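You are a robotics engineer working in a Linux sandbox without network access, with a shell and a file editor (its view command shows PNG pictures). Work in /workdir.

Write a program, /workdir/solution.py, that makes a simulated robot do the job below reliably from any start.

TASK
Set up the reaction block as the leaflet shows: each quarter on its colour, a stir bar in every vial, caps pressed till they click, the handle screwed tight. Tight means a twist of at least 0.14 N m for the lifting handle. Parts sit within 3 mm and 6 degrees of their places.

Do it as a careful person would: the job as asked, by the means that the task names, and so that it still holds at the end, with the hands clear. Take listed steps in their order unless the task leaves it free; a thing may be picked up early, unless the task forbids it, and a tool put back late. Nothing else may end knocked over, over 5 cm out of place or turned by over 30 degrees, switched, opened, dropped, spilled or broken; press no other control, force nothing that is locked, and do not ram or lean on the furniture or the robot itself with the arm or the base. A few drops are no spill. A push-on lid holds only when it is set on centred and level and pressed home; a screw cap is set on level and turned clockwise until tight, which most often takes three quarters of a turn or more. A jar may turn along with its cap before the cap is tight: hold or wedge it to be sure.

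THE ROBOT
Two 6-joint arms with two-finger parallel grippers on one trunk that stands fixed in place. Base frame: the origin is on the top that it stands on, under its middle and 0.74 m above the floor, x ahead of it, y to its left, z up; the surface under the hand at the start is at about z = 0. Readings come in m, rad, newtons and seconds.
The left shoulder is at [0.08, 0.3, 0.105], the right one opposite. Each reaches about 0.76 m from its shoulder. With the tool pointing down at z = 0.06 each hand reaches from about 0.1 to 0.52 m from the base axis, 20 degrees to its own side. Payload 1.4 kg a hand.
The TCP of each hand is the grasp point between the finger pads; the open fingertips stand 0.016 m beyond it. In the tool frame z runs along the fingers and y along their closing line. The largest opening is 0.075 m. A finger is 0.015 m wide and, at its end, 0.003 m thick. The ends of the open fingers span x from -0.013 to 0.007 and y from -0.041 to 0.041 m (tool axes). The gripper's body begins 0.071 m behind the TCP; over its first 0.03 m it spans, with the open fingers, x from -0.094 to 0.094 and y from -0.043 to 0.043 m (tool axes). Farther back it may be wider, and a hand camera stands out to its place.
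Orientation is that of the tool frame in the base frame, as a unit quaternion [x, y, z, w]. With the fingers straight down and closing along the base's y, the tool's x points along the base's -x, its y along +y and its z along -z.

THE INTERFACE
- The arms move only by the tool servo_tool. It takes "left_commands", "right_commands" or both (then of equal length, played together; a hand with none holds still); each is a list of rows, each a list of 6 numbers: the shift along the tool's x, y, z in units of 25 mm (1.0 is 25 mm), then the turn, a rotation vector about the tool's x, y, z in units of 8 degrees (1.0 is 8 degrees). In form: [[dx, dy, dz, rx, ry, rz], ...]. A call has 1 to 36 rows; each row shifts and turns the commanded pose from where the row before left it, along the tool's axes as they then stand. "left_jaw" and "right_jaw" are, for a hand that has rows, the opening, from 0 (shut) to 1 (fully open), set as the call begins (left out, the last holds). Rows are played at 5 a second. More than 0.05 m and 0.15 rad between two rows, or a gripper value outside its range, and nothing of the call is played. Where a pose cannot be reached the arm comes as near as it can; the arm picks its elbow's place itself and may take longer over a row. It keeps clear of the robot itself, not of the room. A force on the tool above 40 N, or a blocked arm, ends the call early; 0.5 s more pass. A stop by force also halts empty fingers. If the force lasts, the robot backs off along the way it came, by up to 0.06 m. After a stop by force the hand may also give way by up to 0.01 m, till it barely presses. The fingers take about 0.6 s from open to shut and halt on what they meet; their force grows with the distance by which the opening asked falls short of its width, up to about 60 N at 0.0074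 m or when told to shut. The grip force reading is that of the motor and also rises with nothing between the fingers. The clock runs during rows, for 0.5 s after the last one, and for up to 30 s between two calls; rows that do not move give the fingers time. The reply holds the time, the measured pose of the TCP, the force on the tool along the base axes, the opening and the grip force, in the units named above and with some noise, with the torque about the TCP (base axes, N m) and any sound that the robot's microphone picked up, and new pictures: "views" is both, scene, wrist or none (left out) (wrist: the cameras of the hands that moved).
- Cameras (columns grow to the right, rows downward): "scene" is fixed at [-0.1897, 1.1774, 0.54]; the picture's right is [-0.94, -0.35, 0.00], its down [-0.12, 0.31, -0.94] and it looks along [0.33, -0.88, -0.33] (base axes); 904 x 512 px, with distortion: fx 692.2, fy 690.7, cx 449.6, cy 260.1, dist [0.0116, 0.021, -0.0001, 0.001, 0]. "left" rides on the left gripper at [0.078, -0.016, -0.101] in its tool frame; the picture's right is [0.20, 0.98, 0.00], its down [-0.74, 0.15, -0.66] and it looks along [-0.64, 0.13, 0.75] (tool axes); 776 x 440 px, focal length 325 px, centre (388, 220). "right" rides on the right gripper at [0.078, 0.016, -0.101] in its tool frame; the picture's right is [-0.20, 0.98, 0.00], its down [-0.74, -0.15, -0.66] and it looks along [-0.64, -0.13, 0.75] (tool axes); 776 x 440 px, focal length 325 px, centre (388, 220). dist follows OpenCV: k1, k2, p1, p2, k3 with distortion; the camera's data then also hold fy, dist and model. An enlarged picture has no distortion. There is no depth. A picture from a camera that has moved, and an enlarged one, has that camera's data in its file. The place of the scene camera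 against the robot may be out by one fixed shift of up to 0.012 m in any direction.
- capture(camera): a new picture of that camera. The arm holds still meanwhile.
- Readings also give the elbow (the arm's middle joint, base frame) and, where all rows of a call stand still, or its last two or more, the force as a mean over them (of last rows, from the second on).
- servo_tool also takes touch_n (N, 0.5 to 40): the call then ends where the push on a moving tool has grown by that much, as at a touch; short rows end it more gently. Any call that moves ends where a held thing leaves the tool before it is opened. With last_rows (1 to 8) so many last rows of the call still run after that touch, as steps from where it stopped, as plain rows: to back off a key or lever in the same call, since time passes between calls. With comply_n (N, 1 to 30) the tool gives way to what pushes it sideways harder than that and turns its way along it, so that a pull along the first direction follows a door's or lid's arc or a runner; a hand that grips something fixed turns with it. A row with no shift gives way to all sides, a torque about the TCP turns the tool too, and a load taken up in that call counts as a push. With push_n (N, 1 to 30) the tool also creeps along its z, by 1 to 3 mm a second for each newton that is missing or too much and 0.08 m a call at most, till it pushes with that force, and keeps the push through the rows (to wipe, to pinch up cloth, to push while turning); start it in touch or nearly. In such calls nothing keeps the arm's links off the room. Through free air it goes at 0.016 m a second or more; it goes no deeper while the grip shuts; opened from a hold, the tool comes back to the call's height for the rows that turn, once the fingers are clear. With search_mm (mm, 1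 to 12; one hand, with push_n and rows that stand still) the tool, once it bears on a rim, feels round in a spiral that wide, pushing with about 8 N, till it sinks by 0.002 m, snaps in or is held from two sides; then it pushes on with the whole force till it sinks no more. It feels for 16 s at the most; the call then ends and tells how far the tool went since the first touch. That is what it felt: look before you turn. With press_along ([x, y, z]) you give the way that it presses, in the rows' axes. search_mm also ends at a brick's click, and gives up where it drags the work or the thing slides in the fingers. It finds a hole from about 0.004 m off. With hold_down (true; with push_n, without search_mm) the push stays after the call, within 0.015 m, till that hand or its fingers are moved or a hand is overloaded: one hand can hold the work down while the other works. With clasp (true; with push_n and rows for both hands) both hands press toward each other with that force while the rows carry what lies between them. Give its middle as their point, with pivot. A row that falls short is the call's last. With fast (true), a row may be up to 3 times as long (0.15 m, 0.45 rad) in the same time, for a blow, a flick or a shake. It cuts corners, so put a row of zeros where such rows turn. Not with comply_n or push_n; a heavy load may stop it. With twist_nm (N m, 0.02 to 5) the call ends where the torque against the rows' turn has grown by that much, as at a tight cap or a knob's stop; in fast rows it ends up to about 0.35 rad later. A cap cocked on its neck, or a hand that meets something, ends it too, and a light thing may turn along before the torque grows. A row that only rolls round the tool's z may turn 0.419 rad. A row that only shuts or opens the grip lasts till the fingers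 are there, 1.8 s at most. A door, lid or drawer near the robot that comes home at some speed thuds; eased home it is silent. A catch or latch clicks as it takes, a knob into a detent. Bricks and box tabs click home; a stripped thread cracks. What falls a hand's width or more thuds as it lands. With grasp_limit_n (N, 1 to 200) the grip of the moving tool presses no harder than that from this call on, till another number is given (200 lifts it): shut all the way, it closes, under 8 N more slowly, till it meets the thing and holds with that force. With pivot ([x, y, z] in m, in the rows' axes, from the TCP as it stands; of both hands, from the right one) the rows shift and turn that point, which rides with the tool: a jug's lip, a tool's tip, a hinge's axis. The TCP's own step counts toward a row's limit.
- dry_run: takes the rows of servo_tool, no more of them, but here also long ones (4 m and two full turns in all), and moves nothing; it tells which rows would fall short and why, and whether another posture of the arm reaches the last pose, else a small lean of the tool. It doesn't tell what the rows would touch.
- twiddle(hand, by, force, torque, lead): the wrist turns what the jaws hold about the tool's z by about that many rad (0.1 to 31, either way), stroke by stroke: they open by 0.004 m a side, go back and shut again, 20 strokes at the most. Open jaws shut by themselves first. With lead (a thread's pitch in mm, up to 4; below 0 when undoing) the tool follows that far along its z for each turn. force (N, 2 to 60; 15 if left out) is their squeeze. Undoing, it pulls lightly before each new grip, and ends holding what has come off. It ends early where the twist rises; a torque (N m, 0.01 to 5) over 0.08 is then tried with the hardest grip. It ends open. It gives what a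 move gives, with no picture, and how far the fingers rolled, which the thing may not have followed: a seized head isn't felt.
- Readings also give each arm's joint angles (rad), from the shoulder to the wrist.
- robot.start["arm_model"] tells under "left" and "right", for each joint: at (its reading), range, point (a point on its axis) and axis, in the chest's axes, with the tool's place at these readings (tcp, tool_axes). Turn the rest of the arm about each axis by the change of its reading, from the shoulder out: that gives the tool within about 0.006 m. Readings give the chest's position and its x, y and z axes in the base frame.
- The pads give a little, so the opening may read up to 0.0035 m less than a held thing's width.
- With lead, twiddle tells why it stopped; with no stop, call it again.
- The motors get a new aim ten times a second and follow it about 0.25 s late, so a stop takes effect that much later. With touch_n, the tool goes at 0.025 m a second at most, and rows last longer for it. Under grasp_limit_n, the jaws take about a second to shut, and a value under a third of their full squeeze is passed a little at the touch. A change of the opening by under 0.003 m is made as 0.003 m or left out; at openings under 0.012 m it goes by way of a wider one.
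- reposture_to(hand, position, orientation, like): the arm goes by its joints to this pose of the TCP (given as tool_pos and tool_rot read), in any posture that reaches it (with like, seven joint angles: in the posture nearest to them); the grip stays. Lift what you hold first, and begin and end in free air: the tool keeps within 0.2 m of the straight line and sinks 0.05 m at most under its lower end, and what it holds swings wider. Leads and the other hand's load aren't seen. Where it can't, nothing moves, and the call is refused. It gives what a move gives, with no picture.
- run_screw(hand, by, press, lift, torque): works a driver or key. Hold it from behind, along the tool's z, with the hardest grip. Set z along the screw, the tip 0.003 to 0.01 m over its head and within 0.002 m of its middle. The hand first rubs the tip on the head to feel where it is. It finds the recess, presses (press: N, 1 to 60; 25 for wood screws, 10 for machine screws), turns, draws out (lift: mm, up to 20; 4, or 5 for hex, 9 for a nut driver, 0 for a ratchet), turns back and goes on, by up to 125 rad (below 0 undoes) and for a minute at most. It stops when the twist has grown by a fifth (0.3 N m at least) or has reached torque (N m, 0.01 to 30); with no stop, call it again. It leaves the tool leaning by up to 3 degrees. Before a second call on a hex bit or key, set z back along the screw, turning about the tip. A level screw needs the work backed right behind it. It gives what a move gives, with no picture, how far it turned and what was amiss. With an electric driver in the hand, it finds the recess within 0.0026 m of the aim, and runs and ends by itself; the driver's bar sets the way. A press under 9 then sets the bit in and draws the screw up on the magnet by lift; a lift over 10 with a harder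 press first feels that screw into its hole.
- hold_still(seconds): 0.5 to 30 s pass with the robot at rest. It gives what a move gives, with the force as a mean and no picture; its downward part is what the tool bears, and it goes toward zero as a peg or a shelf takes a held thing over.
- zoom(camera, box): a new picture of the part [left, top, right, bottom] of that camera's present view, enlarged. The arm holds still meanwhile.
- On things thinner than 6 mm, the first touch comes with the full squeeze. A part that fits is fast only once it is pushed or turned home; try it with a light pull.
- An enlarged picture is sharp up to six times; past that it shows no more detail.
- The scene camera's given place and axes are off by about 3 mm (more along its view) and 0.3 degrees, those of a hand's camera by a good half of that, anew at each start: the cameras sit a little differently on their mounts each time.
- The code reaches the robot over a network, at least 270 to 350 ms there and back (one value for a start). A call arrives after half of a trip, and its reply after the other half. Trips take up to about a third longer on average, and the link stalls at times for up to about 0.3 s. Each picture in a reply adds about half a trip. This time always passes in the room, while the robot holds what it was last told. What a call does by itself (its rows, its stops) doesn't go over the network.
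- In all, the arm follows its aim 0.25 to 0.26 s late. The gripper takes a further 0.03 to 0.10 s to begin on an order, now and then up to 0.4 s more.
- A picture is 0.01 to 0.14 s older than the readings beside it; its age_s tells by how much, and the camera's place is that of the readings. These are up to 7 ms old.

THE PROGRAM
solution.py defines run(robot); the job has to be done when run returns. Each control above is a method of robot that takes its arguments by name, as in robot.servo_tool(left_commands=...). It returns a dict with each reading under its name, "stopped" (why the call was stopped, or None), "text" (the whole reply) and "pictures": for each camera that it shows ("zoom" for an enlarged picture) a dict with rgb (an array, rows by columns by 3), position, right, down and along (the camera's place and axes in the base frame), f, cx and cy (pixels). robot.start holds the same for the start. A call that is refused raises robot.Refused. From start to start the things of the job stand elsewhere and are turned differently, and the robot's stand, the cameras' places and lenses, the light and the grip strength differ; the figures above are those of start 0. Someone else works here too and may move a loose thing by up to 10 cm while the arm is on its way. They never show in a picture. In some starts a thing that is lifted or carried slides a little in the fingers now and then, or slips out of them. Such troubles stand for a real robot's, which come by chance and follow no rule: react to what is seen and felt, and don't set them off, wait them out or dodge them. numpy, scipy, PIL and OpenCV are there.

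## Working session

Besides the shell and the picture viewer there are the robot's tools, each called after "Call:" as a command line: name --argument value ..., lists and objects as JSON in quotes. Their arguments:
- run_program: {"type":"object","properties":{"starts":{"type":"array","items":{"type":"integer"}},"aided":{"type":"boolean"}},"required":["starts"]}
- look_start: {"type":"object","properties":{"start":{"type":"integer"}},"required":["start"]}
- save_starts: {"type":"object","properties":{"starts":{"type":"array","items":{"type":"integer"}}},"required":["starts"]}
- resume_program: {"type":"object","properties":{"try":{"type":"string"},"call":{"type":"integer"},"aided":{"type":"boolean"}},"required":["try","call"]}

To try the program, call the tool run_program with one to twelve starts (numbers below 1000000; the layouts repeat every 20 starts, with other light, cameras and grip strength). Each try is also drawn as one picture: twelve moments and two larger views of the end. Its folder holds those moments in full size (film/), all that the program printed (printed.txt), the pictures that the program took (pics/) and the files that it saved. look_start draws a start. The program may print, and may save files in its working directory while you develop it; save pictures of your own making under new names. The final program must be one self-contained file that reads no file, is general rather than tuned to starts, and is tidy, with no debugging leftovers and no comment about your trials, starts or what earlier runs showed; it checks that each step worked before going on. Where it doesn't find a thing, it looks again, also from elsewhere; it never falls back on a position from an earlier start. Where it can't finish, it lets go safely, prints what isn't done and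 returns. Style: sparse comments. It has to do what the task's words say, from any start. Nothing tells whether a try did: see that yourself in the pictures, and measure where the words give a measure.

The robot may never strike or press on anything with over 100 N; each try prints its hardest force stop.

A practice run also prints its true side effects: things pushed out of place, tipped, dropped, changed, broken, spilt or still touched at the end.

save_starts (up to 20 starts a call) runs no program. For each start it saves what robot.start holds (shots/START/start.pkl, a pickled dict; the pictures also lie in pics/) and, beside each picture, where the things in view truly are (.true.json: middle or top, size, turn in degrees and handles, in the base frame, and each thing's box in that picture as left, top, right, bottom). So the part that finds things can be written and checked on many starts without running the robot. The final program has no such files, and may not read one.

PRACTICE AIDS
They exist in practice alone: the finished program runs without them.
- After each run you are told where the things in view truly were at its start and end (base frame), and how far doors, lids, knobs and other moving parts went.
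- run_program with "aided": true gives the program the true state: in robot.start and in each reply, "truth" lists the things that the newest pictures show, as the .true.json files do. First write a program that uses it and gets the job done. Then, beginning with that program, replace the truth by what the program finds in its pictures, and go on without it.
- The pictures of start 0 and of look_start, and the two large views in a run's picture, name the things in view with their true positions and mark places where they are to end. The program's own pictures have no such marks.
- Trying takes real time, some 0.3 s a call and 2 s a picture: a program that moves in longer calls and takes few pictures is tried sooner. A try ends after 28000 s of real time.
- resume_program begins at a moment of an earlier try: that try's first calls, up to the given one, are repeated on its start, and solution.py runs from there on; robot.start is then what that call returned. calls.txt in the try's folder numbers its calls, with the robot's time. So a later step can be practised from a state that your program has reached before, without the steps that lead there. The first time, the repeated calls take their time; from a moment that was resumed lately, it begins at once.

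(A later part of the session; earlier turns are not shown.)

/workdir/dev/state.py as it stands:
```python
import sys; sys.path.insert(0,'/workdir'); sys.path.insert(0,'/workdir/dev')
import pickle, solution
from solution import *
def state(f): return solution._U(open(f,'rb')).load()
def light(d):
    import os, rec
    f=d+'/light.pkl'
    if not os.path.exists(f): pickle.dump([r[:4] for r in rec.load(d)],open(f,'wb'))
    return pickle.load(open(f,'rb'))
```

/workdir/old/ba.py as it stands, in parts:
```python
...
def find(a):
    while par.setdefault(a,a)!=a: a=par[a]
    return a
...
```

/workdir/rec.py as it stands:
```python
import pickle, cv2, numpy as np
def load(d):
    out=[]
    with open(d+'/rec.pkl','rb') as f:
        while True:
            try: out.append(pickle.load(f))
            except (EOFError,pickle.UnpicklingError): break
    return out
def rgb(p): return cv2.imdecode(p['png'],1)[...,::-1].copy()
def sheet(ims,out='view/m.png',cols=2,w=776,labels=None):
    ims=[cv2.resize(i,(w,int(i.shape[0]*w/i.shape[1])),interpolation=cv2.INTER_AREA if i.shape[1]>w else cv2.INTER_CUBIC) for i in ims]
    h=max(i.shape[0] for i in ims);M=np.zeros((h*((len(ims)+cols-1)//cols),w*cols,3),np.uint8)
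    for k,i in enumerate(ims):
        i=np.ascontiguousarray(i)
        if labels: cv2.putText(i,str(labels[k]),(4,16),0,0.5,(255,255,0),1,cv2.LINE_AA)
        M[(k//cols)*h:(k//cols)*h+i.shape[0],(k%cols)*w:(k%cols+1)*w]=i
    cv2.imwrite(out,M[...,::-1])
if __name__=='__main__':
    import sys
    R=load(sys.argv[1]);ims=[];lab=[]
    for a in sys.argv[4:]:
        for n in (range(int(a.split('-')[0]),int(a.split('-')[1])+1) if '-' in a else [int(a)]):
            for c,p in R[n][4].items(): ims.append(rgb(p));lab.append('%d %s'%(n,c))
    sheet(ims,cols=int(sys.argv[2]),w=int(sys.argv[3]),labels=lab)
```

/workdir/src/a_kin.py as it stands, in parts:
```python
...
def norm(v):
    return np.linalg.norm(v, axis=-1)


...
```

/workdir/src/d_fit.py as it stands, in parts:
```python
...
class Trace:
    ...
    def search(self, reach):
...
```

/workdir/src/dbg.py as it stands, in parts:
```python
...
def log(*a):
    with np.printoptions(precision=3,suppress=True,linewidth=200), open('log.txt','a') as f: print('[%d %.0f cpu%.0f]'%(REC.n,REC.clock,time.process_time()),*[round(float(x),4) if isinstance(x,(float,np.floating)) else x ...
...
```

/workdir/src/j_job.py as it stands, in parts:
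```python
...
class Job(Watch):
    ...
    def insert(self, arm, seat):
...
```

```bash
cd /workdir && show(){ awk -v a=$2 -v b=$3 '{n=substr($1,2)+0; if(n>=a && n<=b) print}' runs/013_start$1/log.txt | cut -c1-${4:-190}; }; declare -f show > dev/fn.sh; show 2 272 296; echo; show 5 300 345; ls runs/013_start2/shot | sed -n '55,75p' | tr '\n' ' '; cat mont.py; cat dev/rv.py
```

```text
[272 608 cpu33] stroke 3.2984 134.1439 [-0.604 -0.903  2.193] [-1.   -0.4   0.5  -0.01 -0.09  0.11] 0.0268
[276 628 cpu33] stroke 3.6714 134.2843 [-0.929 -0.975  1.314] [-3.7   1.9  -0.4  -0.12 -0.26  0.14] 0.0268
[280 647 cpu33] STOPPED stopped in row 25 (left hand): the torque grew by the amount asked; the commanded pose is now the measured one
[280 647 cpu33] stroke 3.9745 109.1434 [-0.996  0.471  2.389] [ 2.3   0.    2.1   0.07  0.02 -0.15] 0.0268
[284 656 cpu33] STOPPED stopped in row 3 (left hand): the torque grew by the amount asked; the commanded pose is now the measured one
[284 656 cpu33] stroke 4.0223 1.0224 [0.286 0.001 0.685] [-2.8   3.6  -4.7  -0.06 -0.02 -0.17] 0.0268
[288 660 cpu34] align 0.9004 250 cam [ 0.082 -0.432  0.669  0.795 -4.861  0.323]
[288 660 cpu34] verify [-0.414 -1.223 -0.874] [ 1.442 43.949] 0.4286 89 None
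[290 664 cpu34] align 0.9452 408 cam [1.688 1.107 0.736 1.225 6.011 2.631]
[290 664 cpu34] verify [-0.346 -1.351  4.749] [ 1.076 43.963] 0.3636 24 None
[291 664 cpu34] seek []
[293 668 cpu34] seek []
[295 671 cpu35] seek []
[295 671 cpu35] TROUBLE a part did not come to rest in its seat

[303 655 cpu34] stroke 3.8888 129.8283 [-0.192 -2.511  1.016] [-5.9   3.2  -0.5  -0.09 -0.15  0.08] 0.0269
[307 668 cpu34] STOPPED stopped in row 8 (left hand): the torque grew by the amount asked; the commanded pose is now the measured one
[307 668 cpu34] stroke 3.9558 24.1032 [ 1.298 -0.892  1.658] [-2.1   2.9  -2.8   0.18  0.   -0.13] 0.0269
[311 675 cpu34] STOPPED stopped in row 3 (left hand): the torque grew by the amount asked; the commanded pose is now the measured one
[311 675 cpu34] stroke 4.0035 0.6538 [ 0.214 -0.631  2.03 ] [-2.7   3.8  -3.6   0.06 -0.04 -0.12] 0.0269
[315 679 cpu35] align 0.9 250 cam [ 1.051  0.829  0.047 -1.299 -1.505  2.96 ]
[315 679 cpu35] verify [ 0.813  0.333 -1.052] [ 0.634 19.337] 0.382 80 None
[317 684 cpu35] align 0.9656 371 cam [ -0.42    0.665   0.963 -11.067  -0.046   0.437]
[317 684 cpu35] verify [0.561 0.357 3.29 ] [ 0.4   19.335] 0.3399 24 None
[318 684 cpu35] seek []
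[320 688 cpu35] seek []
[322 691 cpu36] seek []
[322 691 cpu36] TROUBLE a part did not come to rest in its seat
[345 733 cpu37] TROUBLE the arm fell short
0372_register.jpg 0381_inhand.jpg 0388_inspect.jpg 0400_register.jpg 0404_register.jpg 0413_register.jpg 0414_register.jpg 0423_register.jpg 0426_register.jpg 0435_inhand.jpg 0442_inspect.jpg 0450_lost.jpg 0451_follow.jpg 0453_register.jpg 0458_register.jpg 0462_register.jpg 0463_register.jpg 0472_verify.jpg 0474_verify.jpg 0477_inspect.jpg 0479_inspect.jpg import sys
from PIL import Image, ImageDraw
def mont(out, files, cols=2, w=900):
    ims=[Image.open(f).convert('RGB') for f in files]
    ims=[i.resize((w,int(i.height*w/i.width)),Image.LANCZOS) for i in ims]
    h=max(i.height for i in ims)
    rows=(len(ims)+cols-1)//cols
    M=Image.new('RGB',(w*cols,h*rows))
    for k,i in enumerate(ims):
        ImageDraw.Draw(i).text((4,4),files[k].split('/')[-1],fill=(255,255,0))
        M.paste(i,((k%cols)*w,(k//cols)*h))
    M.save(out)
if __name__=='__main__':
    mont(sys.argv[1],sys.argv[4:],int(sys.argv[2]),int(sys.argv[3]))
from state import *
import rec,glob,functools
solution.log=solution.shot=solution.dump=lambda *a:None
@functools.lru_cache(3)
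def R(d): return rec.load(d)
def at(d,n,later=False):
    """job state from the checkpoint before (or after) call n, with the view of call n"""
    fs=sorted(glob.glob(d+'/state/*.pkl'));ks=[int(f[-8:-4]) for f in fs]
    k=min(k for k in ks if k>=n) if later else max(k for k in ks if k<n)
    c=state(fs[ks.index(k)])
    for r in R(d)[max(0,n-25):n+1]:
        if 'left_tool_pos' in r[3]:
            for a in c.arms: a.read(r[3])
    r=R(d)[n];arm=c.arms[r[2]['camera']=='right'];p=dict(next(iter(r[4].values())));p['rgb']=rec.rgb(p)
    return c,arm,View(p,arm),r[3].get('truth')
def draw(v,items,scale=1,im=None):
    im=cv2.resize(v.smooth,None,fx=scale,fy=scale,interpolation=cv2.INTER_CUBIC) if im is None else im
    for P,col in items:
        for uv in (v.pixel(P)+.5)*scale-.5: cv2.circle(im,tuple(np.round(np.clip(uv,-999,9999)*16).astype(int)),16,col,-1,cv2.LINE_AA,4)
    return im
```

```bash
cd /workdir && ls runs/013_start2/shot | grep -E "^02(8|9)" ; python3 mont.py view/m.png 2 776 runs/013_start2/shot/0288_verify.jpg runs/013_start2/shot/0290_verify.jpg runs/013_start5/shot/0315_verify.jpg runs/013_start5/shot/0317_verify.jpg; for s in 0 1 2 3 4 5 6 7 8 9; do grep -A2 "stroke" runs/013_start$s/log.txt | grep verify | cut -c1-150; done
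```

```text
0288_verify.jpg
0290_verify.jpg
0291_seek.jpg
0293_seek.jpg
0295_seek.jpg
[280 656 cpu35] verify [ 1.095  0.259 -1.353] [0.392 8.866] 0.4776 78 None
[287 662 cpu36] verify [-1.209 -0.475 -0.804] [ 1.246 32.7  ] 0.521 89 ([0.348, 0.12, 0.143], 0)
[288 660 cpu34] verify [-0.414 -1.223 -0.874] [ 1.442 43.949] 0.4286 89 None
[278 619 cpu36] verify [ 1.196  0.756 -2.192] [ 1.058 24.539] 0.593 78 None
[316 716 cpu36] verify [-0.738 -0.859 -1.246] [ 1.948 13.435] 0.5061 86 None
[315 679 cpu35] verify [ 0.813  0.333 -1.052] [ 0.634 19.337] 0.382 80 None
[327 687 cpu39] verify [ 1.606  0.69  -2.177] [ 0.329 24.063] 0.5392 78 None
[254 602 cpu32] verify [-0.864 -1.373 -0.575] [ 2.016 37.942] 0.5717 87 None
[256 606 cpu32] verify [ 1.327  0.749 -2.432] [ 1.201 26.893] 0.594 78 None
[305 658 cpu37] verify [ 0.584  0.36  -0.961] [ 0.466 33.103] 0.573 89 None
```

View /workdir/view/m.png

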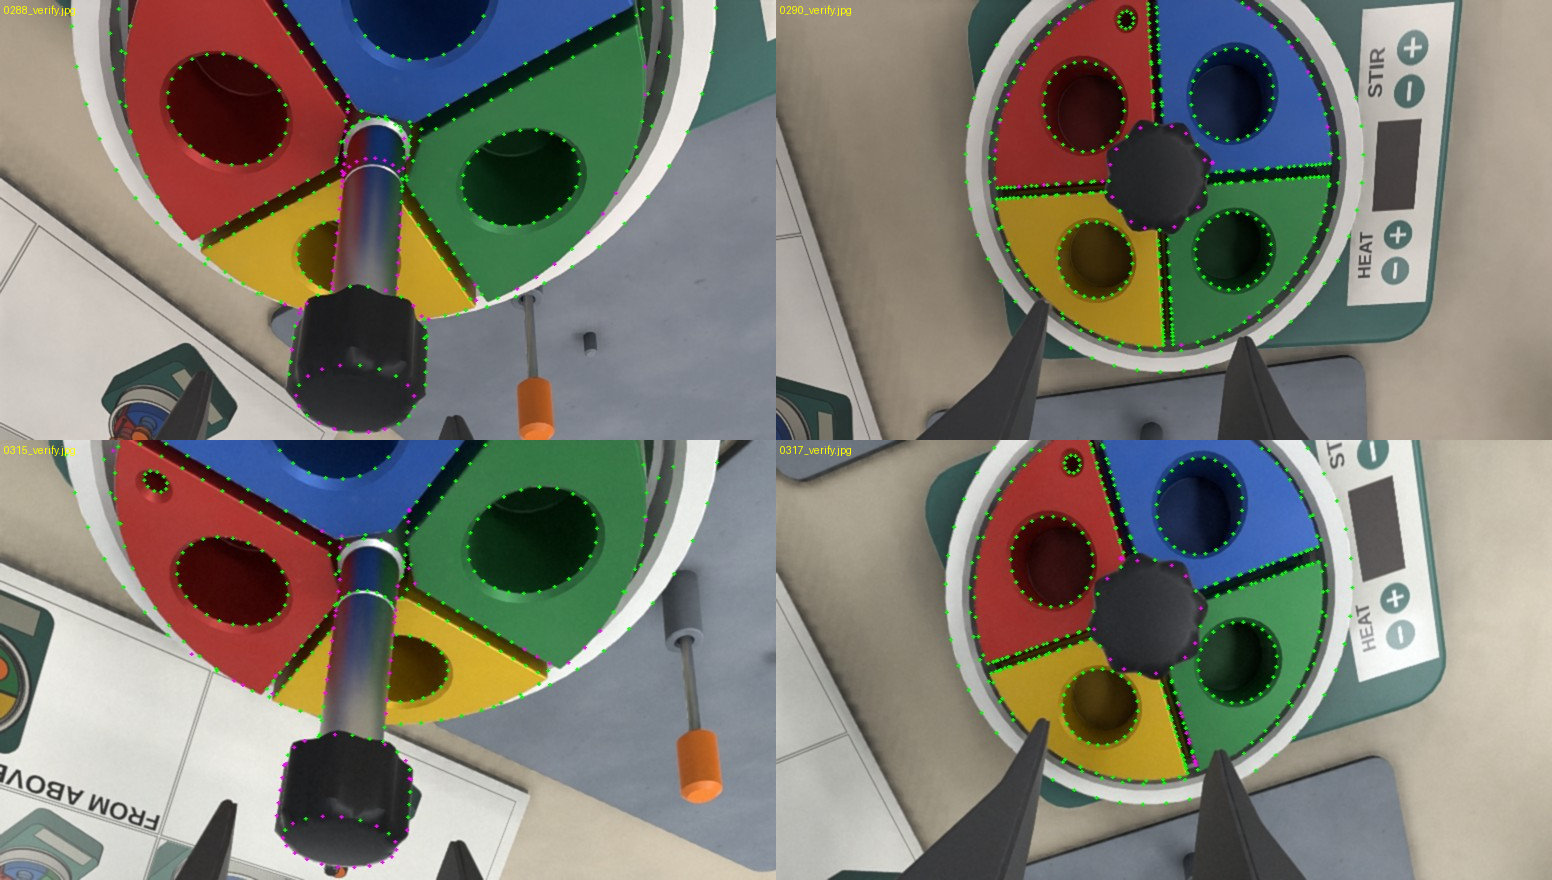

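```bash
cd /workdir && . dev/fn.sh; show 1 192 211; echo; show 3 155 175; for s in 0 1 2 3 4 5 6 7 8 9; do awk '/PLAN/{k=$5} /verify/{if(k=="Quarter")print}' runs/013_start$s/log.txt | cut -c1-130; done
```

```text
[193 379 cpu31] align 0.9093 261 cam [-1.03  -1.075 -0.777  2.751 -1.509 -4.07 ]
[193 379 cpu31] held 0.6603 67 [ 0.157  0.162  0.487 12.449  1.001 -7.474] TR [-1.9  0.  -0.1] tilt 10/9
[197 384 cpu31] align 0.8954 250 cam [ 1.787  1.32   0.599 -0.893 -2.993  4.087]
[197 384 cpu31] held 0.808 65 [  0.146   0.189  -0.11  -11.738  -2.321   1.259] TR [-0.3 -0.  -0.2] tilt 1/0
[197 384 cpu31] line up 0 [2.171 1.353 1.183] [-0.331  0.781 -0.246]
[199 387 cpu31] align 0.9159 256 cam [-1.228  0.154 -0.599  2.741  2.305 -1.363]
[199 387 cpu31] held 0.6616 65 [-0.175 -0.15   0.29  12.437  3.215 -0.652] TR [ 0.3 -0.1 -0.1] tilt 0/2
[199 387 cpu31] line up 1 [-0.892  0.208 -0.056] [ 0.135 -0.69   0.249]
[200 387 cpu31] align 0.9 256 cam [-0.119  0.067  0.061 -0.038  0.386 -0.117]
[200 387 cpu31] held 0.6829 63 [ 0.123 -0.005 -0.091 -1.264  1.48   0.389] TR [ 0.6 -0.2 -0.3] tilt 0/2
[200 387 cpu31] line up 2 [-1.124  0.372  0.057] [ 0.023 -0.716  0.259]
[204 393 cpu32] sink 0.004 [1.169 0.196 6.962] [ 3.9  -1.   -0.1  -0.03  0.11  0.01]
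[208 398 cpu32] align 0.8843 272 cam [ 1.458 -0.092  0.946 -2.174 -3.374  1.962]
[208 398 cpu32] verify [-0.957  0.45   4.498] [5.435 0.391] 0.7807 74 ([0.317, 0.089, 0.092], 7)
[210 404 cpu32] align 0.8665 291 cam [-1.243 -0.704 -0.431 -2.059  2.147 -1.403]
[210 404 cpu32] verify [-1.256  1.388  3.899] [6.429 0.514] 0.9545 63 ([0.317, 0.089, 0.092], 7)
[210 404 cpu32] TROUBLE a part did not come to rest in its seat
[210 404 cpu34] PLAN Quarter blue inf left [326.584  89.507  89.606] tilt 0.0  [326.319  89.51   68.816]
[210 404 cpu34] GIVEUP quarters a part is out of reach
[210 404 cpu34] PLAN Handle black 0.603 left [394.378 298.795  35.58 ] tilt 22.5  [353.516 115.1   102.438]

[155 298 cpu27] align 0.8454 220 cam [-0.169  0.109 -0.355 -0.139  1.303 -0.825]
[155 298 cpu27] held 0.741 65 [  0.485   0.234  -0.372 -16.12    2.338   4.916] TR [0.1 0.3 0. ] tilt 1/1
[155 298 cpu27] line up 0 [ 1.153  0.268 -0.014] [-0.603  0.636 -0.187]
[158 301 cpu28] align 0.8941 226 cam [ 0.302 -0.963  1.202 -2.994 -3.325 -2.353]
[158 301 cpu28] held 0.6546 65 [-0.198 -0.14   0.26  13.383  2.209 -0.826] TR [ 0.2  0.1 -0.2] tilt 0/1
[158 301 cpu28] line up 1 [-0.27  -1.912  1.048] [ 0.545 -0.522  0.422]
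[160 303 cpu28] align 0.8873 221 cam [-0.09   1.363 -1.423  2.985  2.796  2.561]
[160 303 cpu28] held 0.7053 57 [  0.35    0.185  -0.401 -14.36   -0.86    0.6  ] TR [0.9 0.3 0.4] tilt 1/1
[160 303 cpu28] line up 2 [ 0.32   1.24  -0.361] [-0.501  0.594 -0.365]
[163 306 cpu28] align 0.8805 226 cam [-0.256 -0.707  0.383 -1.34  -2.297 -2.773]
[163 306 cpu28] held 0.6792 65 [-0.251 -0.2    0.299 13.471  2.347 -1.138] TR [ 0.5  0.  -0.1] tilt 0/1
[163 306 cpu28] line up 3 [ 0.378 -1.836 -0.119] [ 0.632 -0.659  0.221]
[167 311 cpu28] sink 0.004 [-0.626  0.959  7.021] [ 0.7  -4.3   2.8   0.17  0.04  0.04]
[171 316 cpu28] align 0.8528 246 cam [ 0.476 -0.642  1.143 -3.363  0.187  2.07 ]
[171 316 cpu28] verify [-1.531 -2.477  4.158] [6.911 0.552] 0.8349 76 ([0.258, 0.038, 0.092], 7)
[173 321 cpu29] align 0.8637 268 cam [-0.221  0.06  -0.307  0.242  2.67   2.03 ]
[173 321 cpu29] verify [-1.812 -2.158  4.18 ] [7.075 0.791] 0.9516 64 ([0.258, 0.038, 0.092], 7)
[173 321 cpu29] TROUBLE a part did not come to rest in its seat
[173 321 cpu30] PLAN Quarter blue inf left [262.221  44.401  95.095] tilt 0.0  [262.529  43.657  74.043]
[173 321 cpu30] GIVEUP quarters a part is out of reach
[173 321 cpu32] PLAN Quarter yellow 3.843 left [220.587 435.477  24.055] tilt 15.0 relay [368. 432.   6.]
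[175 329 cpu32] inspect Quarter (np.float64(0.9437019985928556), 71) [ 0.261  0.704  1.043 -1.054  8.299 -0.697] TR [ 8.7 -1.1 -2. ] tilt 0/1
[108 240 cpu24] verify [-0.768 -0.199 -0.252] [ 0.304 -0.107] 0.9294 82 ([0.273, -0.007, 0.089], 0)
[138 288 cpu27] verify [ 0.133  0.694 -0.375] [ 0.453 -0.105] 0.705 72 ([0.21, 0.053, 0.089], 0)
[168 333 cpu29] verify [-0.159 -0.264 -0.066] [0.145 0.043] 0.8736 70 ([0.211, -0.009, 0.089], 0)
[205 401 cpu33] verify [-0.626  0.1   -0.135] [0.676 0.118] 0.9091 68 ([0.272, 0.055, 0.089], 0)
[123 259 cpu26] verify [ 0.535  0.69  -0.471] [0.091 0.275] 0.886 84 ([0.38, 0.089, 0.089], 0)
[146 293 cpu27] verify [ 0.254 -0.103 -0.097] [ 0.358 -0.38 ] 0.7586 68 ([0.317, 0.152, 0.089], 0)
[168 332 cpu28] verify [-0.155 -0.353 -0.078] [ 0.539 -0.201] 0.9397 68 ([0.38, 0.151, 0.089], 0)
[208 398 cpu32] verify [-0.957  0.45   4.498] [5.435 0.391] 0.7807 74 ([0.317, 0.089, 0.092], 7)
[210 404 cpu32] verify [-1.256  1.388  3.899] [6.429 0.514] 0.9545 63 ([0.317, 0.089, 0.092], 7)
[135 276 cpu26] verify [-0.78  -0.062  0.004] [ 0.185 -0.209] 0.9491 79 ([0.366, 0.09, 0.089], 0)
[163 320 cpu28] verify [ 0.224 -0.395  0.043] [0.574 0.058] 0.8036 66 ([0.311, 0.158, 0.089], 0)
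[189 360 cpu29] verify [0.421 0.066 0.052] [ 0.526 -0.154] 0.913 66 ([0.373, 0.153, 0.089], 0)
[217 402 cpu31] verify [-0.229  0.008  0.124] [0.173 0.172] 0.9016 72 ([0.305, 0.096, 0.089], 0)
[112 230 cpu24] verify [-0.211  0.184 -0.166] [ 0.159 -0.229] 0.9452 81 ([0.321, 0.037, 0.089], 0)
[139 271 cpu26] verify [ 0.262 -0.167 -0.413] [0.29  0.268] 0.8085 66 ([0.259, 0.101, 0.089], 0)
[171 316 cpu28] verify [-1.531 -2.477  4.158] [6.911 0.552] 0.8349 76 ([0.258, 0.038, 0.092], 7)
[173 321 cpu29] verify [-1.812 -2.158  4.18 ] [7.075 0.791] 0.9516 64 ([0.258, 0.038, 0.092], 7)
[211 385 cpu34] verify [-0.903 -0.108 -0.102] [0.485 0.159] 0.9249 68 ([0.321, 0.099, 0.089], 0)
[127 264 cpu27] verify [-0.549 -0.246 -0.286] [0.28  0.141] 0.9074 82 ([0.383, -0.011, 0.089], 0)
[212 418 cpu33] verify [0.326 0.056 0.304] [0.463 0.42 ] 0.9219 61 ([0.384, 0.051, 0.089], 0)
[243 466 cpu34] verify [ 0.226  0.124 -0.294] [ 0.419 -0.262] 0.8864 71 ([0.32, -0.012, 0.089], 0)
[115 234 cpu23] verify [-0.559  0.047 -0.119] [ 0.144 -0.406] 0.9589 80 ([0.379, -0.011, 0.089], 0)
[145 275 cpu25] verify [ 0.28   0.296 -0.363] [ 0.286 -0.027] 0.8486 66 ([0.317, 0.052, 0.089], 0)
[188 344 cpu28] verify [ 0.152 -0.076  0.128] [ 0.57  -0.669] 0.9302 67 ([0.38, 0.052, 0.089], 0)
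[231 414 cpu32] verify [ 0.182 -0.446  0.078] [0.101 0.589] 0.8905 71 ([0.316, -0.011, 0.089], 0)
[108 230 cpu24] verify [ 0.094  0.822 -0.332] [0.039 0.098] 0.9518 80 ([0.366, 0.052, 0.089], 0)
[139 279 cpu26] verify [ 0.019  0.326 -1.071] [ 0.697 -0.911] 0.7649 68 ([0.301, 0.113, 0.089], 0)
[187 351 cpu30] verify [-0.493 -0.025  0.072] [ 0.475 -0.117] 0.8885 69 ([0.364, 0.114, 0.089], 0)
[256 455 cpu36] verify [ 0.011 -0.389  0.155] [0.2  0.62] 0.9452 70 ([0.303, 0.049, 0.089], 0)
[114 256 cpu25] verify [ 0.103 -0.429 -0.165] [0.351 0.929] 0.9091 85 ([0.359, 0.083, 0.089], 0)
[140 300 cpu27] verify [ 0.878  0.688 -0.04 ] [0.378 0.368] 0.8163 65 ([0.305, 0.153, 0.089], 0)
[163 341 cpu28] verify [-0.065 -0.112  0.035] [ 0.676 -0.038] 0.9285 68 ([0.368, 0.145, 0.089], 0)
[187 376 cpu29] verify [ 0.342 -1.211  0.287] [ 0.181 -0.002] 0.9183 69 ([0.297, 0.092, 0.089], 0)
[113 247 cpu25] verify [ 0.249  0.548 -0.358] [ 0.203 -0.024] 0.8824 87 ([0.377, 0.088, 0.089], 0)
[138 290 cpu27] verify [ 0.869  0.035 -0.391] [ 0.308 -0.333] 0.7398 66 ([0.31, 0.147, 0.089], 0)
[167 331 cpu29] verify [-0.99  -0.206  0.157] [ 0.731 -0.393] 0.8899 67 ([0.372, 0.15, 0.089], 0)
[192 369 cpu30] verify [-0.086 -0.522  0.094] [0.366 0.612] 0.8677 70 ([0.314, 0.084, 0.089], 0)
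[112 231 cpu24] verify [-0.742  0.081 -0.017] [ 0.185 -0.107] 0.9555 79 ([0.379, 0.089, 0.089], 0)
[154 287 cpu26] verify [-0.281  0.352 -0.308] [0.447 0.447] 0.8022 68 ([0.317, 0.151, 0.089], 0)
[181 331 cpu27] verify [-0.667 -0.528 -0.148] [0.794 0.192] 0.9228 69 ([0.379, 0.151, 0.089], 0)
[231 406 cpu34] verify [-0.084  1.269  0.729] [ 1.278 -2.703] 0.6642 80 ([0.316, 0.09, 0.092], 7)
```

```bash
cd /workdir && . dev/fn.sh; cat rec.py | head -40; for s in 0 1 2 3 4 5 6 7 8 9; do awk '/PLAN/{k=$5;c=$6} /sink/{if(k=="Quarter")printf "%s %s %s %s %s %s| ", c,$5,$6,$7,$8,$9} END{print ""}' runs/013_start$s/log.txt | cut -c1-400; done; python3 - <<'E'
import rec
for s,n in ((1,65),(2,65),(4,94),(4,135),(9,193)):
    R=rec.load('runs/013_start%d'%s)
    for r in R[n-1:n+1]:
        k=r[2];a=r[3]
        print(s,r[0],r[1],{x:(len(y) if isinstance(y,list) else y) for x,y in k.items()},a['left_tool_pos'],a['left_finger_gap'],a['left_grasp_force'],a['left_force'],a.get('heard'))
E
```

```text
import pickle, cv2, numpy as np
def load(d):
    out=[]
    with open(d+'/rec.pkl','rb') as f:
        while True:
            try: out.append(pickle.load(f))
            except (EOFError,pickle.UnpicklingError): break
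    return out
def rgb(p): return cv2.imdecode(p['png'],1)[...,::-1].copy()
def sheet(ims,out='view/m.png',cols=2,w=776,labels=None):
    ims=[cv2.resize(i,(w,int(i.shape[0]*w/i.shape[1])),interpolation=cv2.INTER_AREA if i.shape[1]>w else cv2.INTER_CUBIC) for i in ims]
    h=max(i.shape[0] for i in ims);M=np.zeros((h*((len(ims)+cols-1)//cols),w*cols,3),np.uint8)
    for k,i in enumerate(ims):
        i=np.ascontiguousarray(i)
        if labels: cv2.putText(i,str(labels[k]),(4,16),0,0.5,(255,255,0),1,cv2.LINE_AA)
        M[(k//cols)*h:(k//cols)*h+i.shape[0],(k%cols)*w:(k%cols+1)*w]=i
    cv2.imwrite(out,M[...,::-1])
if __name__=='__main__':
    import sys
    R=load(sys.argv[1]);ims=[];lab=[]
    for a in sys.argv[4:]:
        for n in (range(int(a.split('-')[0]),int(a.split('-')[1])+1) if '-' in a else [int(a)]):
            for c,p in R[n][4].items(): ims.append(rgb(p));lab.append('%d %s'%(n,c))
    sheet(ims,cols=int(sys.argv[2]),w=int(sys.argv[3]),labels=lab)
red 0.004 [-0.108 0.446 4.102] [| red 0 [-0.497 0.587 -0.079] [| green 0.004 [0.058 0.329 4.243] [| blue 0.004 [-0.522 0.04 3.186] [-0.6| yellow 0.004 [-0.525 0.556 5.726] [| 
red 0.004 [ 0.419 -0.464 4.037]| red 0 [0.27 0.051 0.348] [| green 0.004 [-0.642 -0.596 4.442] [-2.2| green 0 [ 0.028 0.191 -0.66| yellow 0.004 [-0.38 0.338 3.338] [| blue 0.004 [1.169 0.196 6.962] [| 
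red 0.004 [-0.537 0.699 4.283] [-0.1| red 0 [-0.709 0.805 -0.251] [| green 0.004 [-0.219 -0.695 4.606] [-0.9| green 0 [ 0.682 0.12 -0.345]| yellow 0.004 [0.073 0.575 6.049] [| blue 0.004 [0.012 0.199 3.505] [| 
red 0.004 [-0.665 0.604 1.515] [-0.4| red 0 [-0.255 0.216 0.837] [| green 0.004 [ 0.773 -0.401 4.938]| green 0 [-0.105 -0.154 -0.316] [| blue 0.004 [-0.626 0.959 7.021] [| yellow 0.004 [-1.116 -0.235 2.45 ]| 
red 0.004 [0.322 0.384 5.691] [| red 0 [-0.203 0.253 0.689] [| yellow 0.004 [-0.47 -1.674 4.506] [| yellow 0 [-0.142 -0.878 0.623] [| blue 0.004 [0.42 0.894 5.429] [| 
red 0.004 [-0.573 -0.396 5.296] [| red 0 [ 0.014 1.418 -0.262]| green 0.004 [-0.351 -0.113 4.936] [| green 0 [-0.572 0.323 -0.163] [-0.3| yellow 0.004 [0.14 0.694 3.692] [| blue 0.004 [-0.057 0.248 3.931] [| 
red 0.004 [1.185 0.762 6.365] [| red 0 [ 1.031 -0.118 0.557]| green 0.004 [ 1.064 -0.834 8.446]| green 0.004 [-0.152 -0.431 8.77 ]| green 0 [ 2.366 -0.534 7.999]| green 0 [ 1.225 -0.72 8.279]| yellow 0.004 [-0.182 0.301 3.006] [| blue 0.004 [ 3.293 -7.229 19.29| blue 0.004 [ 1.323 -5.997 18.669]| blue 0.004 [-0.801 -0.767 4.58 ]| 
red 0.004 [-0.019 0.35 8.502] [| red 0.004 [-2.186 0.518 7.776] [| red 0 [-0.256 0.117 1.942] [| green 0.004 [-0.218 -0.22 4.947] [| green 0 [-0.238 0.152 0.162] [| yellow 0.004 [-0.416 -0.815 6.175] [| blue 0.004 [-0.269 1.22 4.002] [| 
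red 0.004 [-0.248 0.008 3.35 ]| red 0 [-0.134 0.445 0.153] [| green 0.004 [-0.632 0.765 3.703] [| green 0 [-0.959 0.698 -0.052] [| yellow 0.004 [-0.611 0.275 1.296] [| blue 0.004 [-0.382 -0.313 2.785] [| 
red 0.004 [-0.1 0.587 5.043] [| red 0 [-0.264 0.894 0.005] [| green 0.004 [-0.234 -0.837 4.005] [| green 0 [-0.032 -0.274 1.012] [| yellow 0.004 [-0.02 0.1 5.087] [| blue 0.004 [ 1.132 -0.236 5.289]| 
1 64 servo_tool {'left_commands': 1, 'grasp_limit_n': 50, 'left_jaw': 0.0} [0.4292, 0.3746, 0.0355] 0.0068 49.9 [-3.3, -0.8, 0.4] None
1 65 servo_tool {'left_commands': 5} [0.4301, 0.3741, 0.0671] 0.0 37.7 [-0.4, 0.0, 0.4] None
2 64 servo_tool {'left_commands': 1, 'grasp_limit_n': 50, 'left_jaw': 0.0} [0.4911, 0.4393, 0.0418] 0.0081 45.1 [-3.8, -0.6, 0.9] None
2 65 servo_tool {'left_commands': 5} [0.4914, 0.438, 0.0767] 0.0 27.8 [0.1, 0.5, 0.3] None
4 93 servo_tool {'left_commands': 5} [0.4741, 0.2223, 0.0745] 0.0126 38.6 [-0.7, 1.0, -4.3] None
4 94 servo_tool {'left_commands': 9} [0.4134, 0.3471, 0.0791] 0.0 15.2 [-0.5, -0.2, -0.2] None
4 134 servo_tool {'left_commands': 5} [0.2512, 0.161, 0.0884] 0.0116 41.5 [-0.6, -1.0, -5.0] None
4 135 servo_tool {'left_commands': 24} [0.2799, 0.0766, 0.1768] 0.0 30.8 [1.2, -1.0, 0.3] None
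9 192 servo_tool {'left_commands': 5} [0.2391, 0.3923, 0.0779] 0.0136 50.2 [1.0, -0.4, -4.2] None
9 193 servo_tool {'left_commands': 36} [0.2852, 0.3177, 0.1306] 0.0 37.9 [-1.8, 0.5, -2.1] None
```

```bash
cd /workdir && cat > dev/carry.py <<'E'
import sys,re;sys.path.insert(0,'/workdir')
import rec
run=sys.argv[1];kinds=sys.argv[2].split(',')
for s in sys.argv[3:]:
    d='runs/%s_start%s'%(run,s);R=rec.load(d);cur=None
    for l in open(d+'/log.txt'):
        w=l.split();n=int(w[0][1:])
        if w[3]=='PLAN': cur=(w[4],w[5],w[7],re.search(r'tilt (\S+)',l).group(1),'relay' in l)
        if w[3]=='gap' and cur[0] in kinds:
            h=cur[2];g=[];k=n
            while k<len(R) and k<n+16:
                a=R[k][3]
                if k>n and h+'_jaw' in R[k][2]: break
                if h+'_finger_gap' in a and R[k][1]=='servo_tool': g.append('%.1f/%.0f'%(a[h+'_finger_gap']*1e3,a[h+'_grasp_force']))
                k+=1
            print(s,n,*cur,'w',w[5],' '.join(g[:7]))
E
python3 dev/carry.py 013 Ring,Quarter 0 1 2 3 4 5 6 7 8 9
```

```text
0 63 Ring white left 15.0 False w 0.0092 7.2/51 7.2/52 7.2/52 7.2/52 7.2/52 7.2/52 7.2/52
0 89 Quarter red left 22.5 False w 0.0141 12.9/40 12.9/39 12.9/40 12.9/40 12.9/40 12.9/40 12.9/40
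0 115 Quarter green left 15.0 False w 0.0145 12.5/41 12.5/42 12.5/41 12.5/41 12.5/41 12.5/41 12.5/41
0 145 Quarter blue left 15.0 False w 0.0145 12.5/43 12.5/43 12.5/43 12.2/43 12.2/42 12.2/42 12.2/42
0 175 Quarter yellow left 15.0 True w 0.0145 13.3/40 13.3/39 13.3/38 13.3/39 13.3/39 13.3/38
0 189 Quarter yellow left 15.0 False w 0.0145 12.5/44 12.5/42 12.5/42 12.5/42 12.5/42 12.5/42 12.5/43
1 64 Ring white left 15.0 False w 0.0092 6.8/50 0.0/38 0.0/39
1 79 Ring white left 15.0 False w 0.0092 6.8/50 6.8/50 6.8/50 6.8/50 6.8/50 6.8/50 6.8/50
1 108 Quarter red left 7.5 False w 0.0152 13.7/50 13.7/50 13.7/50 13.7/50 13.7/50 13.7/50 13.7/50
1 128 Quarter green left 15.0 False w 0.0145 13.0/50 13.0/50 13.0/50 13.0/50 13.0/50 13.0/50 13.0/50
1 153 Quarter yellow left 15.0 False w 0.0145 12.2/50 12.2/50 12.2/50 12.2/50 12.2/50 12.2/50 12.2/50
1 174 Quarter blue left 15.0 True w 0.0145 13.0/50 13.0/50 13.0/50 13.0/50 13.0/50 13.0/49 13.0/50
1 190 Quarter blue left 15.0 False w 0.0145 12.2/50 12.2/50 12.2/50 12.2/50 12.2/50 12.2/50 12.2/50
2 64 Ring white left 15.0 False w 0.0092 8.1/45 0.0/28 0.0/28
2 76 Ring white left 15.0 False w 0.0092 7.3/46 7.3/47 7.3/47 7.3/47 7.3/46 7.3/46 7.3/46
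2 112 Quarter red left 15.0 False w 0.0145 14.3/42 14.3/42 14.3/42 14.3/42 14.3/42 14.3/42 14.3/42
2 145 Quarter green left 15.0 False w 0.0145 13.8/45 13.8/44 13.8/44 13.8/44 13.8/44 13.8/44 13.8/45
2 173 Quarter yellow left 15.0 False w 0.0145 12.7/40 12.7/40 12.7/40 12.7/41 12.7/40 12.7/40 12.7/40
2 198 Quarter blue left 15.0 False w 0.0145 12.7/40 12.7/40 12.5/39 12.5/40 12.5/39 12.5/39 12.5/40
3 65 Ring white left 7.5 False w 0.0093 7.7/49 7.7/49 7.7/50 7.7/49 7.7/49 7.7/49 7.7/50
3 94 Quarter red left 15.0 False w 0.0145 13.5/43 13.5/43 13.5/43 13.5/43 13.5/43 13.5/43 13.5/43
3 121 Quarter green left 7.5 False w 0.0152 14.5/44 14.3/43 14.3/44 14.3/43 14.3/43 14.3/44 14.3/43
3 147 Quarter blue left 15.0 False w 0.0145 12.5/41 12.5/41 11.5/34 11.5/35 11.5/35 11.5/34 11.5/34
3 181 Quarter yellow left 15.0 True w 0.0145 14.5/42 14.5/42 14.3/42 14.3/42 14.3/42 14.3/42
3 195 Quarter yellow left 15.0 False w 0.0145 12.7/42 12.7/41 12.7/41 12.7/41 12.7/41 12.7/40 12.7/41
4 63 Ring white left 15.0 False w 0.0092 7.2/55 7.2/55 7.2/55 7.2/55 7.2/55 7.2/55 7.2/55
4 92 Quarter red left 15.0 True w 0.0145 12.6/39 12.6/39 0.0/15 0.0/15
4 108 Quarter red left 22.5 False w 0.0141 13.3/44 13.3/44 13.3/44 13.3/44 13.3/44 13.3/44 13.3/45
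4 133 Quarter green left 15.0 False w 0.0145 11.6/42 11.6/42 0.0/31 0.0/31 0.0/31
4 183 Quarter yellow left 22.5 False w 0.0141 13.8/44 13.7/44 13.7/44 13.7/44 13.7/44 13.7/44 13.7/44
4 223 Quarter blue left 15.0 False w 0.0145 12.1/42 12.1/41 12.1/41 12.1/41 12.1/41 12.1/42 12.1/41
5 62 Ring white left 15.0 False w 0.0092 8.6/54 8.6/54 8.6/54 8.6/54 8.6/54 8.6/54 8.6/54
5 94 Quarter red left 22.5 False w 0.0141 12.5/40 12.5/39 12.5/39 12.5/39 12.5/39 12.5/40 12.5/38
5 126 Quarter green left 22.5 False w 0.0141 13.3/46 13.3/46 13.3/46 13.3/46 13.3/46 13.3/46 13.3/46
5 156 Quarter yellow left 15.0 True w 0.0145 12.9/44 12.9/45 12.9/44 12.9/44 12.9/44 12.9/44 12.9/44
5 173 Quarter yellow left 15.0 False w 0.0145 12.1/40 12.1/40 12.1/40 12.1/40 12.1/40 12.1/40 12.1/40
5 195 Quarter blue left 15.0 True w 0.0145 13.7/43 13.7/43 13.7/43 13.7/43 13.7/43 13.7/43 13.7/43
5 211 Quarter blue left 15.0 False w 0.0145 12.5/39 12.5/40 12.5/40 12.5/39 12.5/39 12.5/39 12.5/40Traceback (most recent call last):
  File "/workdir/dev/carry.py", line 7, in <module>
    w=l.split();n=int(w[0][1:])
                  ~~~^^^^^^^^^^
ValueError: invalid literal for int() with base 10: 'ile'
```

```bash
cd /workdir && cat > dev/slides.py <<'E'
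import sys,re,numpy as np
run=sys.argv[1]
for s in sys.argv[2:]:
    cur=None;k=0
    for l in open('runs/%s_start%s/log.txt'%(run,s)):
        w=l.split()
        if len(w)<4: continue
        if w[3]=='PLAN': cur=w[4];k=0
        if w[3]=='held':
            k+=1;v=np.array(re.findall(r'\[([^\]]*)\]',l)[1].split(),float)
            if cur!='Bar' and (np.linalg.norm(v[:3])>2.5 or np.linalg.norm(v[3:])>70): print(s,w[0],cur,k,w[4],np.round(v[:3],1),np.round(v[3:]/17.45,1),l[l.find('TR'):].strip())
E
python3 dev/slides.py 013 0 1 3 4 6 7 8 9 | cut -c1-150
```

```text
0 [66 Ring 1 0.9122 [-1.5 -0.2  2.4] [0.4 0.2 1. ] TR [ 0.1 -0.5 -0.6] tilt 8/8
0 [356 Vial 1 0.7567 [ 3.4  0.5 -1.3] [-0.2  1.1  0.1] TR [-0.2  0.2 -0.3] tilt 0/1
0 [379 Vial 1 0.8571 [-3.1 -0.2 -1.7] [ 0.2 -0.6  0.1] TR [-0.3  0.1  1. ] tilt 6/6
0 [667 Probe 1 0.7879 [ 3.7 -0.7  1.1] [ 0.4  0.6 -0.2] TR [-0.6  0.3  0.2] tilt 1/1
1 [333 Vial 1 0.7822 [ 3.3 -1.4 -1. ] [ 0.6  1.  -0.5] TR [-0.2 -1.  -0.7] tilt 2/3
3 [150 Quarter 1 0.6298 [0.8 1.  3.1] [ 1.   0.3 -1.6] TR [-0.4  0.6 -0.6] tilt 9/9
3 [221 Handle 1 0.5685 [ 2.1 -0.3  2. ] [ 0.6  0.7 -0.3] TR [nan nan nan] tilt -1/1
3 [291 Vial 1 0.826 [-1.8  0.2  2.3] [0.1 0.1 0.1] TR [ 0.2 -0.1 -0. ] tilt 16/16
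3 [321 Vial 1 0.8284 [2.3 0.7 2.6] [0.1 1.8 0. ] TR [ 0.2 -0.5 -0. ] tilt 9/8
3 [349 Vial 1 0.6175 [0.4 1.  2.8] [-0.  -1.6 -0. ] TR [2.1 3.1 0.5] tilt 2/1
3 [507 Cap 1 0.547 [-3.6  1.   3.2] [-0.1 -0.8 -0. ] TR [110.6 -12.9 -47.3] tilt 0/7
3 [586 Probe 1 0.8974 [-0.4  1.6 -3.9] [-0.7  0.6  0.3] TR [ 3.  -0.2  0.3] tilt 7/7
4 [195 Quarter 3 0.7285 [-13.2  -1.4   8. ] [  1.8 -26.5  -3.1] TR [ 2.3 -3.7 -0.2] tilt 28/25
4 [333 Vial 1 0.5951 [-1.   0.8  3. ] [ 0.1 -0.4 -0. ] TR [-1.5 -1.9  2.8] tilt 0/0
4 [337 Vial 2 0.7322 [ 1.  -0.1 13.9] [-0.6 -1.   0.1] TR [-5.8 -4.8 16. ] tilt 1/1
4 [339 Vial 3 0.6087 [ 10.4   0.6 -10.8] [-0.2  3.6  0.1] TR [ 2.6  3.4 11.4] tilt 1/4
4 [354 Vial 5 0.5596 [ 1.8 -0.5 -1.7] [ 0.   0.6 -0. ] TR [ 5.   5.  10.6] tilt 2/1
4 [356 Vial 6 0.5051 [-2.  -1.1  1.7] [ 0.3 -0.  -0.3] TR [ 3.   4.  11.1] tilt 2/1
4 [360 Vial 7 0.6042 [  9.4   2.  -12.7] [-1.6  0.9  0.7] TR [13.7 13.6  5.6] tilt 3/2
4 [364 Vial 8 0.5769 [ 2.7 -0.4 -3.3] [ 0.3  0.8 -0.2] TR [15.7 15.5  4.5] tilt 4/1
4 [376 Vial 9 0.5068 [-3.2 -0.2  3.7] [-0.1 -1.3  0.1] TR [14.6 10.9  6. ] tilt 4/1
4 [690 Cap 1 0.8889 [-3.7  0.3 -1.2] [-0.1 -0.4 -0. ] TR [-1.  -0.   0.1] tilt 7/6
6 [67 Ring 1 0.9124 [ 3.7 -0.3  1.2] [-0.2  0.3 -1.9] TR [-1.   0.7 -0.6] tilt 7/7
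6 [119 Quarter 1 0.6879 [-0.5 -1.1 -2.7] [-0.5  0.4 -2.8] TR [-2.4  0.3 -0. ] tilt 1/1
6 [124 Quarter 3 0.5128 [-2.3  0.   2. ] [ 0.  -1.4  1.5] TR [-0.4  1.9  2.3] tilt 0/1
6 [207 Quarter 3 0.5991 [ 2.4  2.5 -1.2] [-6.6  6.   4.6] TR [3.5 2.5 2.4] tilt 14/9
6 [211 Quarter 4 0.5646 [-1.9  0.1 -2.8] [-1.5 -2.8  0.8] TR [ 4.3  2.6 -0.7] tilt 10/3
6 [215 Quarter 5 0.5829 [ 2.5  0.2 -2.4] [-1.7  7.9  1.7] TR [ 5.9  2.4 -0.3] tilt 16/7
6 [242 Quarter 1 0.672 [-0.   0.2 -2.1] [-0.5  0.4 -4.1] TR [-0.2  0.5 -0.2] tilt 8/7
6 [342 Vial 1 0.6856 [ 3.  -0.5 -1.5] [ 0.2  0.8 -0.2] TR [-1.1 -2.1 -0.7] tilt 0/1
6 [430 Vial 1 0.664 [-0.   0.2 -3.1] [-0.   0.7  0. ] TR [0.2 0.3 0.4] tilt 1/1
6 [611 Cap 1 0.803 [-2.5 -0.2 -2. ] [-0.  -0.1  0. ] TR [ 52.2   1.2 -11.4] tilt 0/1
6 [734 Probe 3 0.7492 [-1.   0.2  2.9] [ 0. -0. -0.] TR [-3.5 -0.5  2.3] tilt 0/1
6 [738 Probe 4 0.7831 [ 1.1 -0.3 -3.1] [-0.   0.1  0. ] TR [-0.6  0.  -0.2] tilt 0/1
7 [67 Ring 1 0.9219 [ 2.9 -0.8  6.3] [ 1.9 -0.3  1.5] TR [ 0.7  0.4 -0.2] tilt 9/8
7 [102 Quarter 2 0.8505 [-1.1 -0.3  1.9] [-0.5 -2.8 -3. ] TR [2.  2.1 0.4] tilt 3/3
7 [269 Vial 1 0.8479 [ 1.4  0.4 -3.1] [-0.2  0.2 -0.1] TR [-1.7  0.7  0. ] tilt 14/14
7 [300 Vial 1 0.7616 [ 2.5 -0.1 -2.2] [-0.2  0.9  0.1] TR [ 1.  -0.8 -0.3] tilt 0/1
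7 [353 Vial 1 0.7893 [ 3.   0.7 -1.3] [-0.1  0.7  0.1] TR [-0.3  0.5 -0.5] tilt 0/1
7 [698 Probe 2 0.7213 [-2.   0.4  4. ] [ 0.  -0.1 -0. ] TR [-1.7 -0.3  2. ] tilt 0/0
7 [701 Probe 3 0.8135 [ 2.3 -0.5 -4.3] [-0.   0.2  0. ] TR [ 2.2 -1.5 -1.4] tilt 0/1
8 [149 Quarter 1 0.8543 [ 1.1 -2.  -0.9] [2.3 0.5 5.9] TR [-4.6  1.3  0.8] tilt 11/10
8 [272 Vial 2 0.6836 [ 2.3 -0.4 -2. ] [ 0.4  2.4 -0.4] TR [-0.4 -1.4 -0.1] tilt 3/3
8 [305 Vial 1 0.7671 [-3.6 -1.  -4.5] [ 0.2  0.4 -0.2] TR [ 0.9 -0.8 -1. ] tilt 1/1
8 [330 Vial 1 0.6013 [-1.8 -0.6  3.9] [0.2 0.5 0.2] TR [ 1.7 -0.6  5.7] tilt 1/1
8 [333 Vial 2 0.7802 [ 2.4  0.7 -4.2] [-0.1  0.2 -0.1] TR [-1.4 -0.2 -0. ] tilt 0/1
8 [359 Vial 1 0.7217 [ 2.2  1.4 -1.1] [-0.8  0.9  0.5] TR [-0.7  0.7 -0.4] tilt 1/2
8 [561 Cap 1 0.8485 [-0.4 -0.7  4.5] [-0.   0.1 -0. ] TR [-1.4 50.5 -6.7] tilt 0/1
8 [565 Cap 2 0.8242 [ 2.8  0.5 -3. ] [ 0.  -0.1  0. ] TR [ -1.8  49.6 -15. ] tilt 0/1
9 [133 Quarter 1 0.6757 [-0.6 -0.9 -0.5] [-2.4  0.6 -6.6] TR [-0.8 -0.4 -0.3] tilt 10/9
9 [219 Quarter 3 0.7127 [-2.9 -1.1  0.6] [ 2.7 -3.5 -0.5] TR [-0.   1.  -0.1] tilt 1/5
9 [329 Vial 2 0.7022 [ 3.4 -0.2 -4.1] [ 0.1  1.3 -0.1] TR [-0.1 -0.7 -0.3] tilt 1/1
9 [363 Vial 1 0.7946 [ 2.1 -0.1 -2. ] [-0.   0.7  0. ] TR [ 1.2 -1.  -0.3] tilt 1/2
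9 [393 Vial 1 0.7824 [3.2 0.3 0.7] [0.1 2.  0.1] TR [-0.3  0.2 -0.2] tilt 6/5
```

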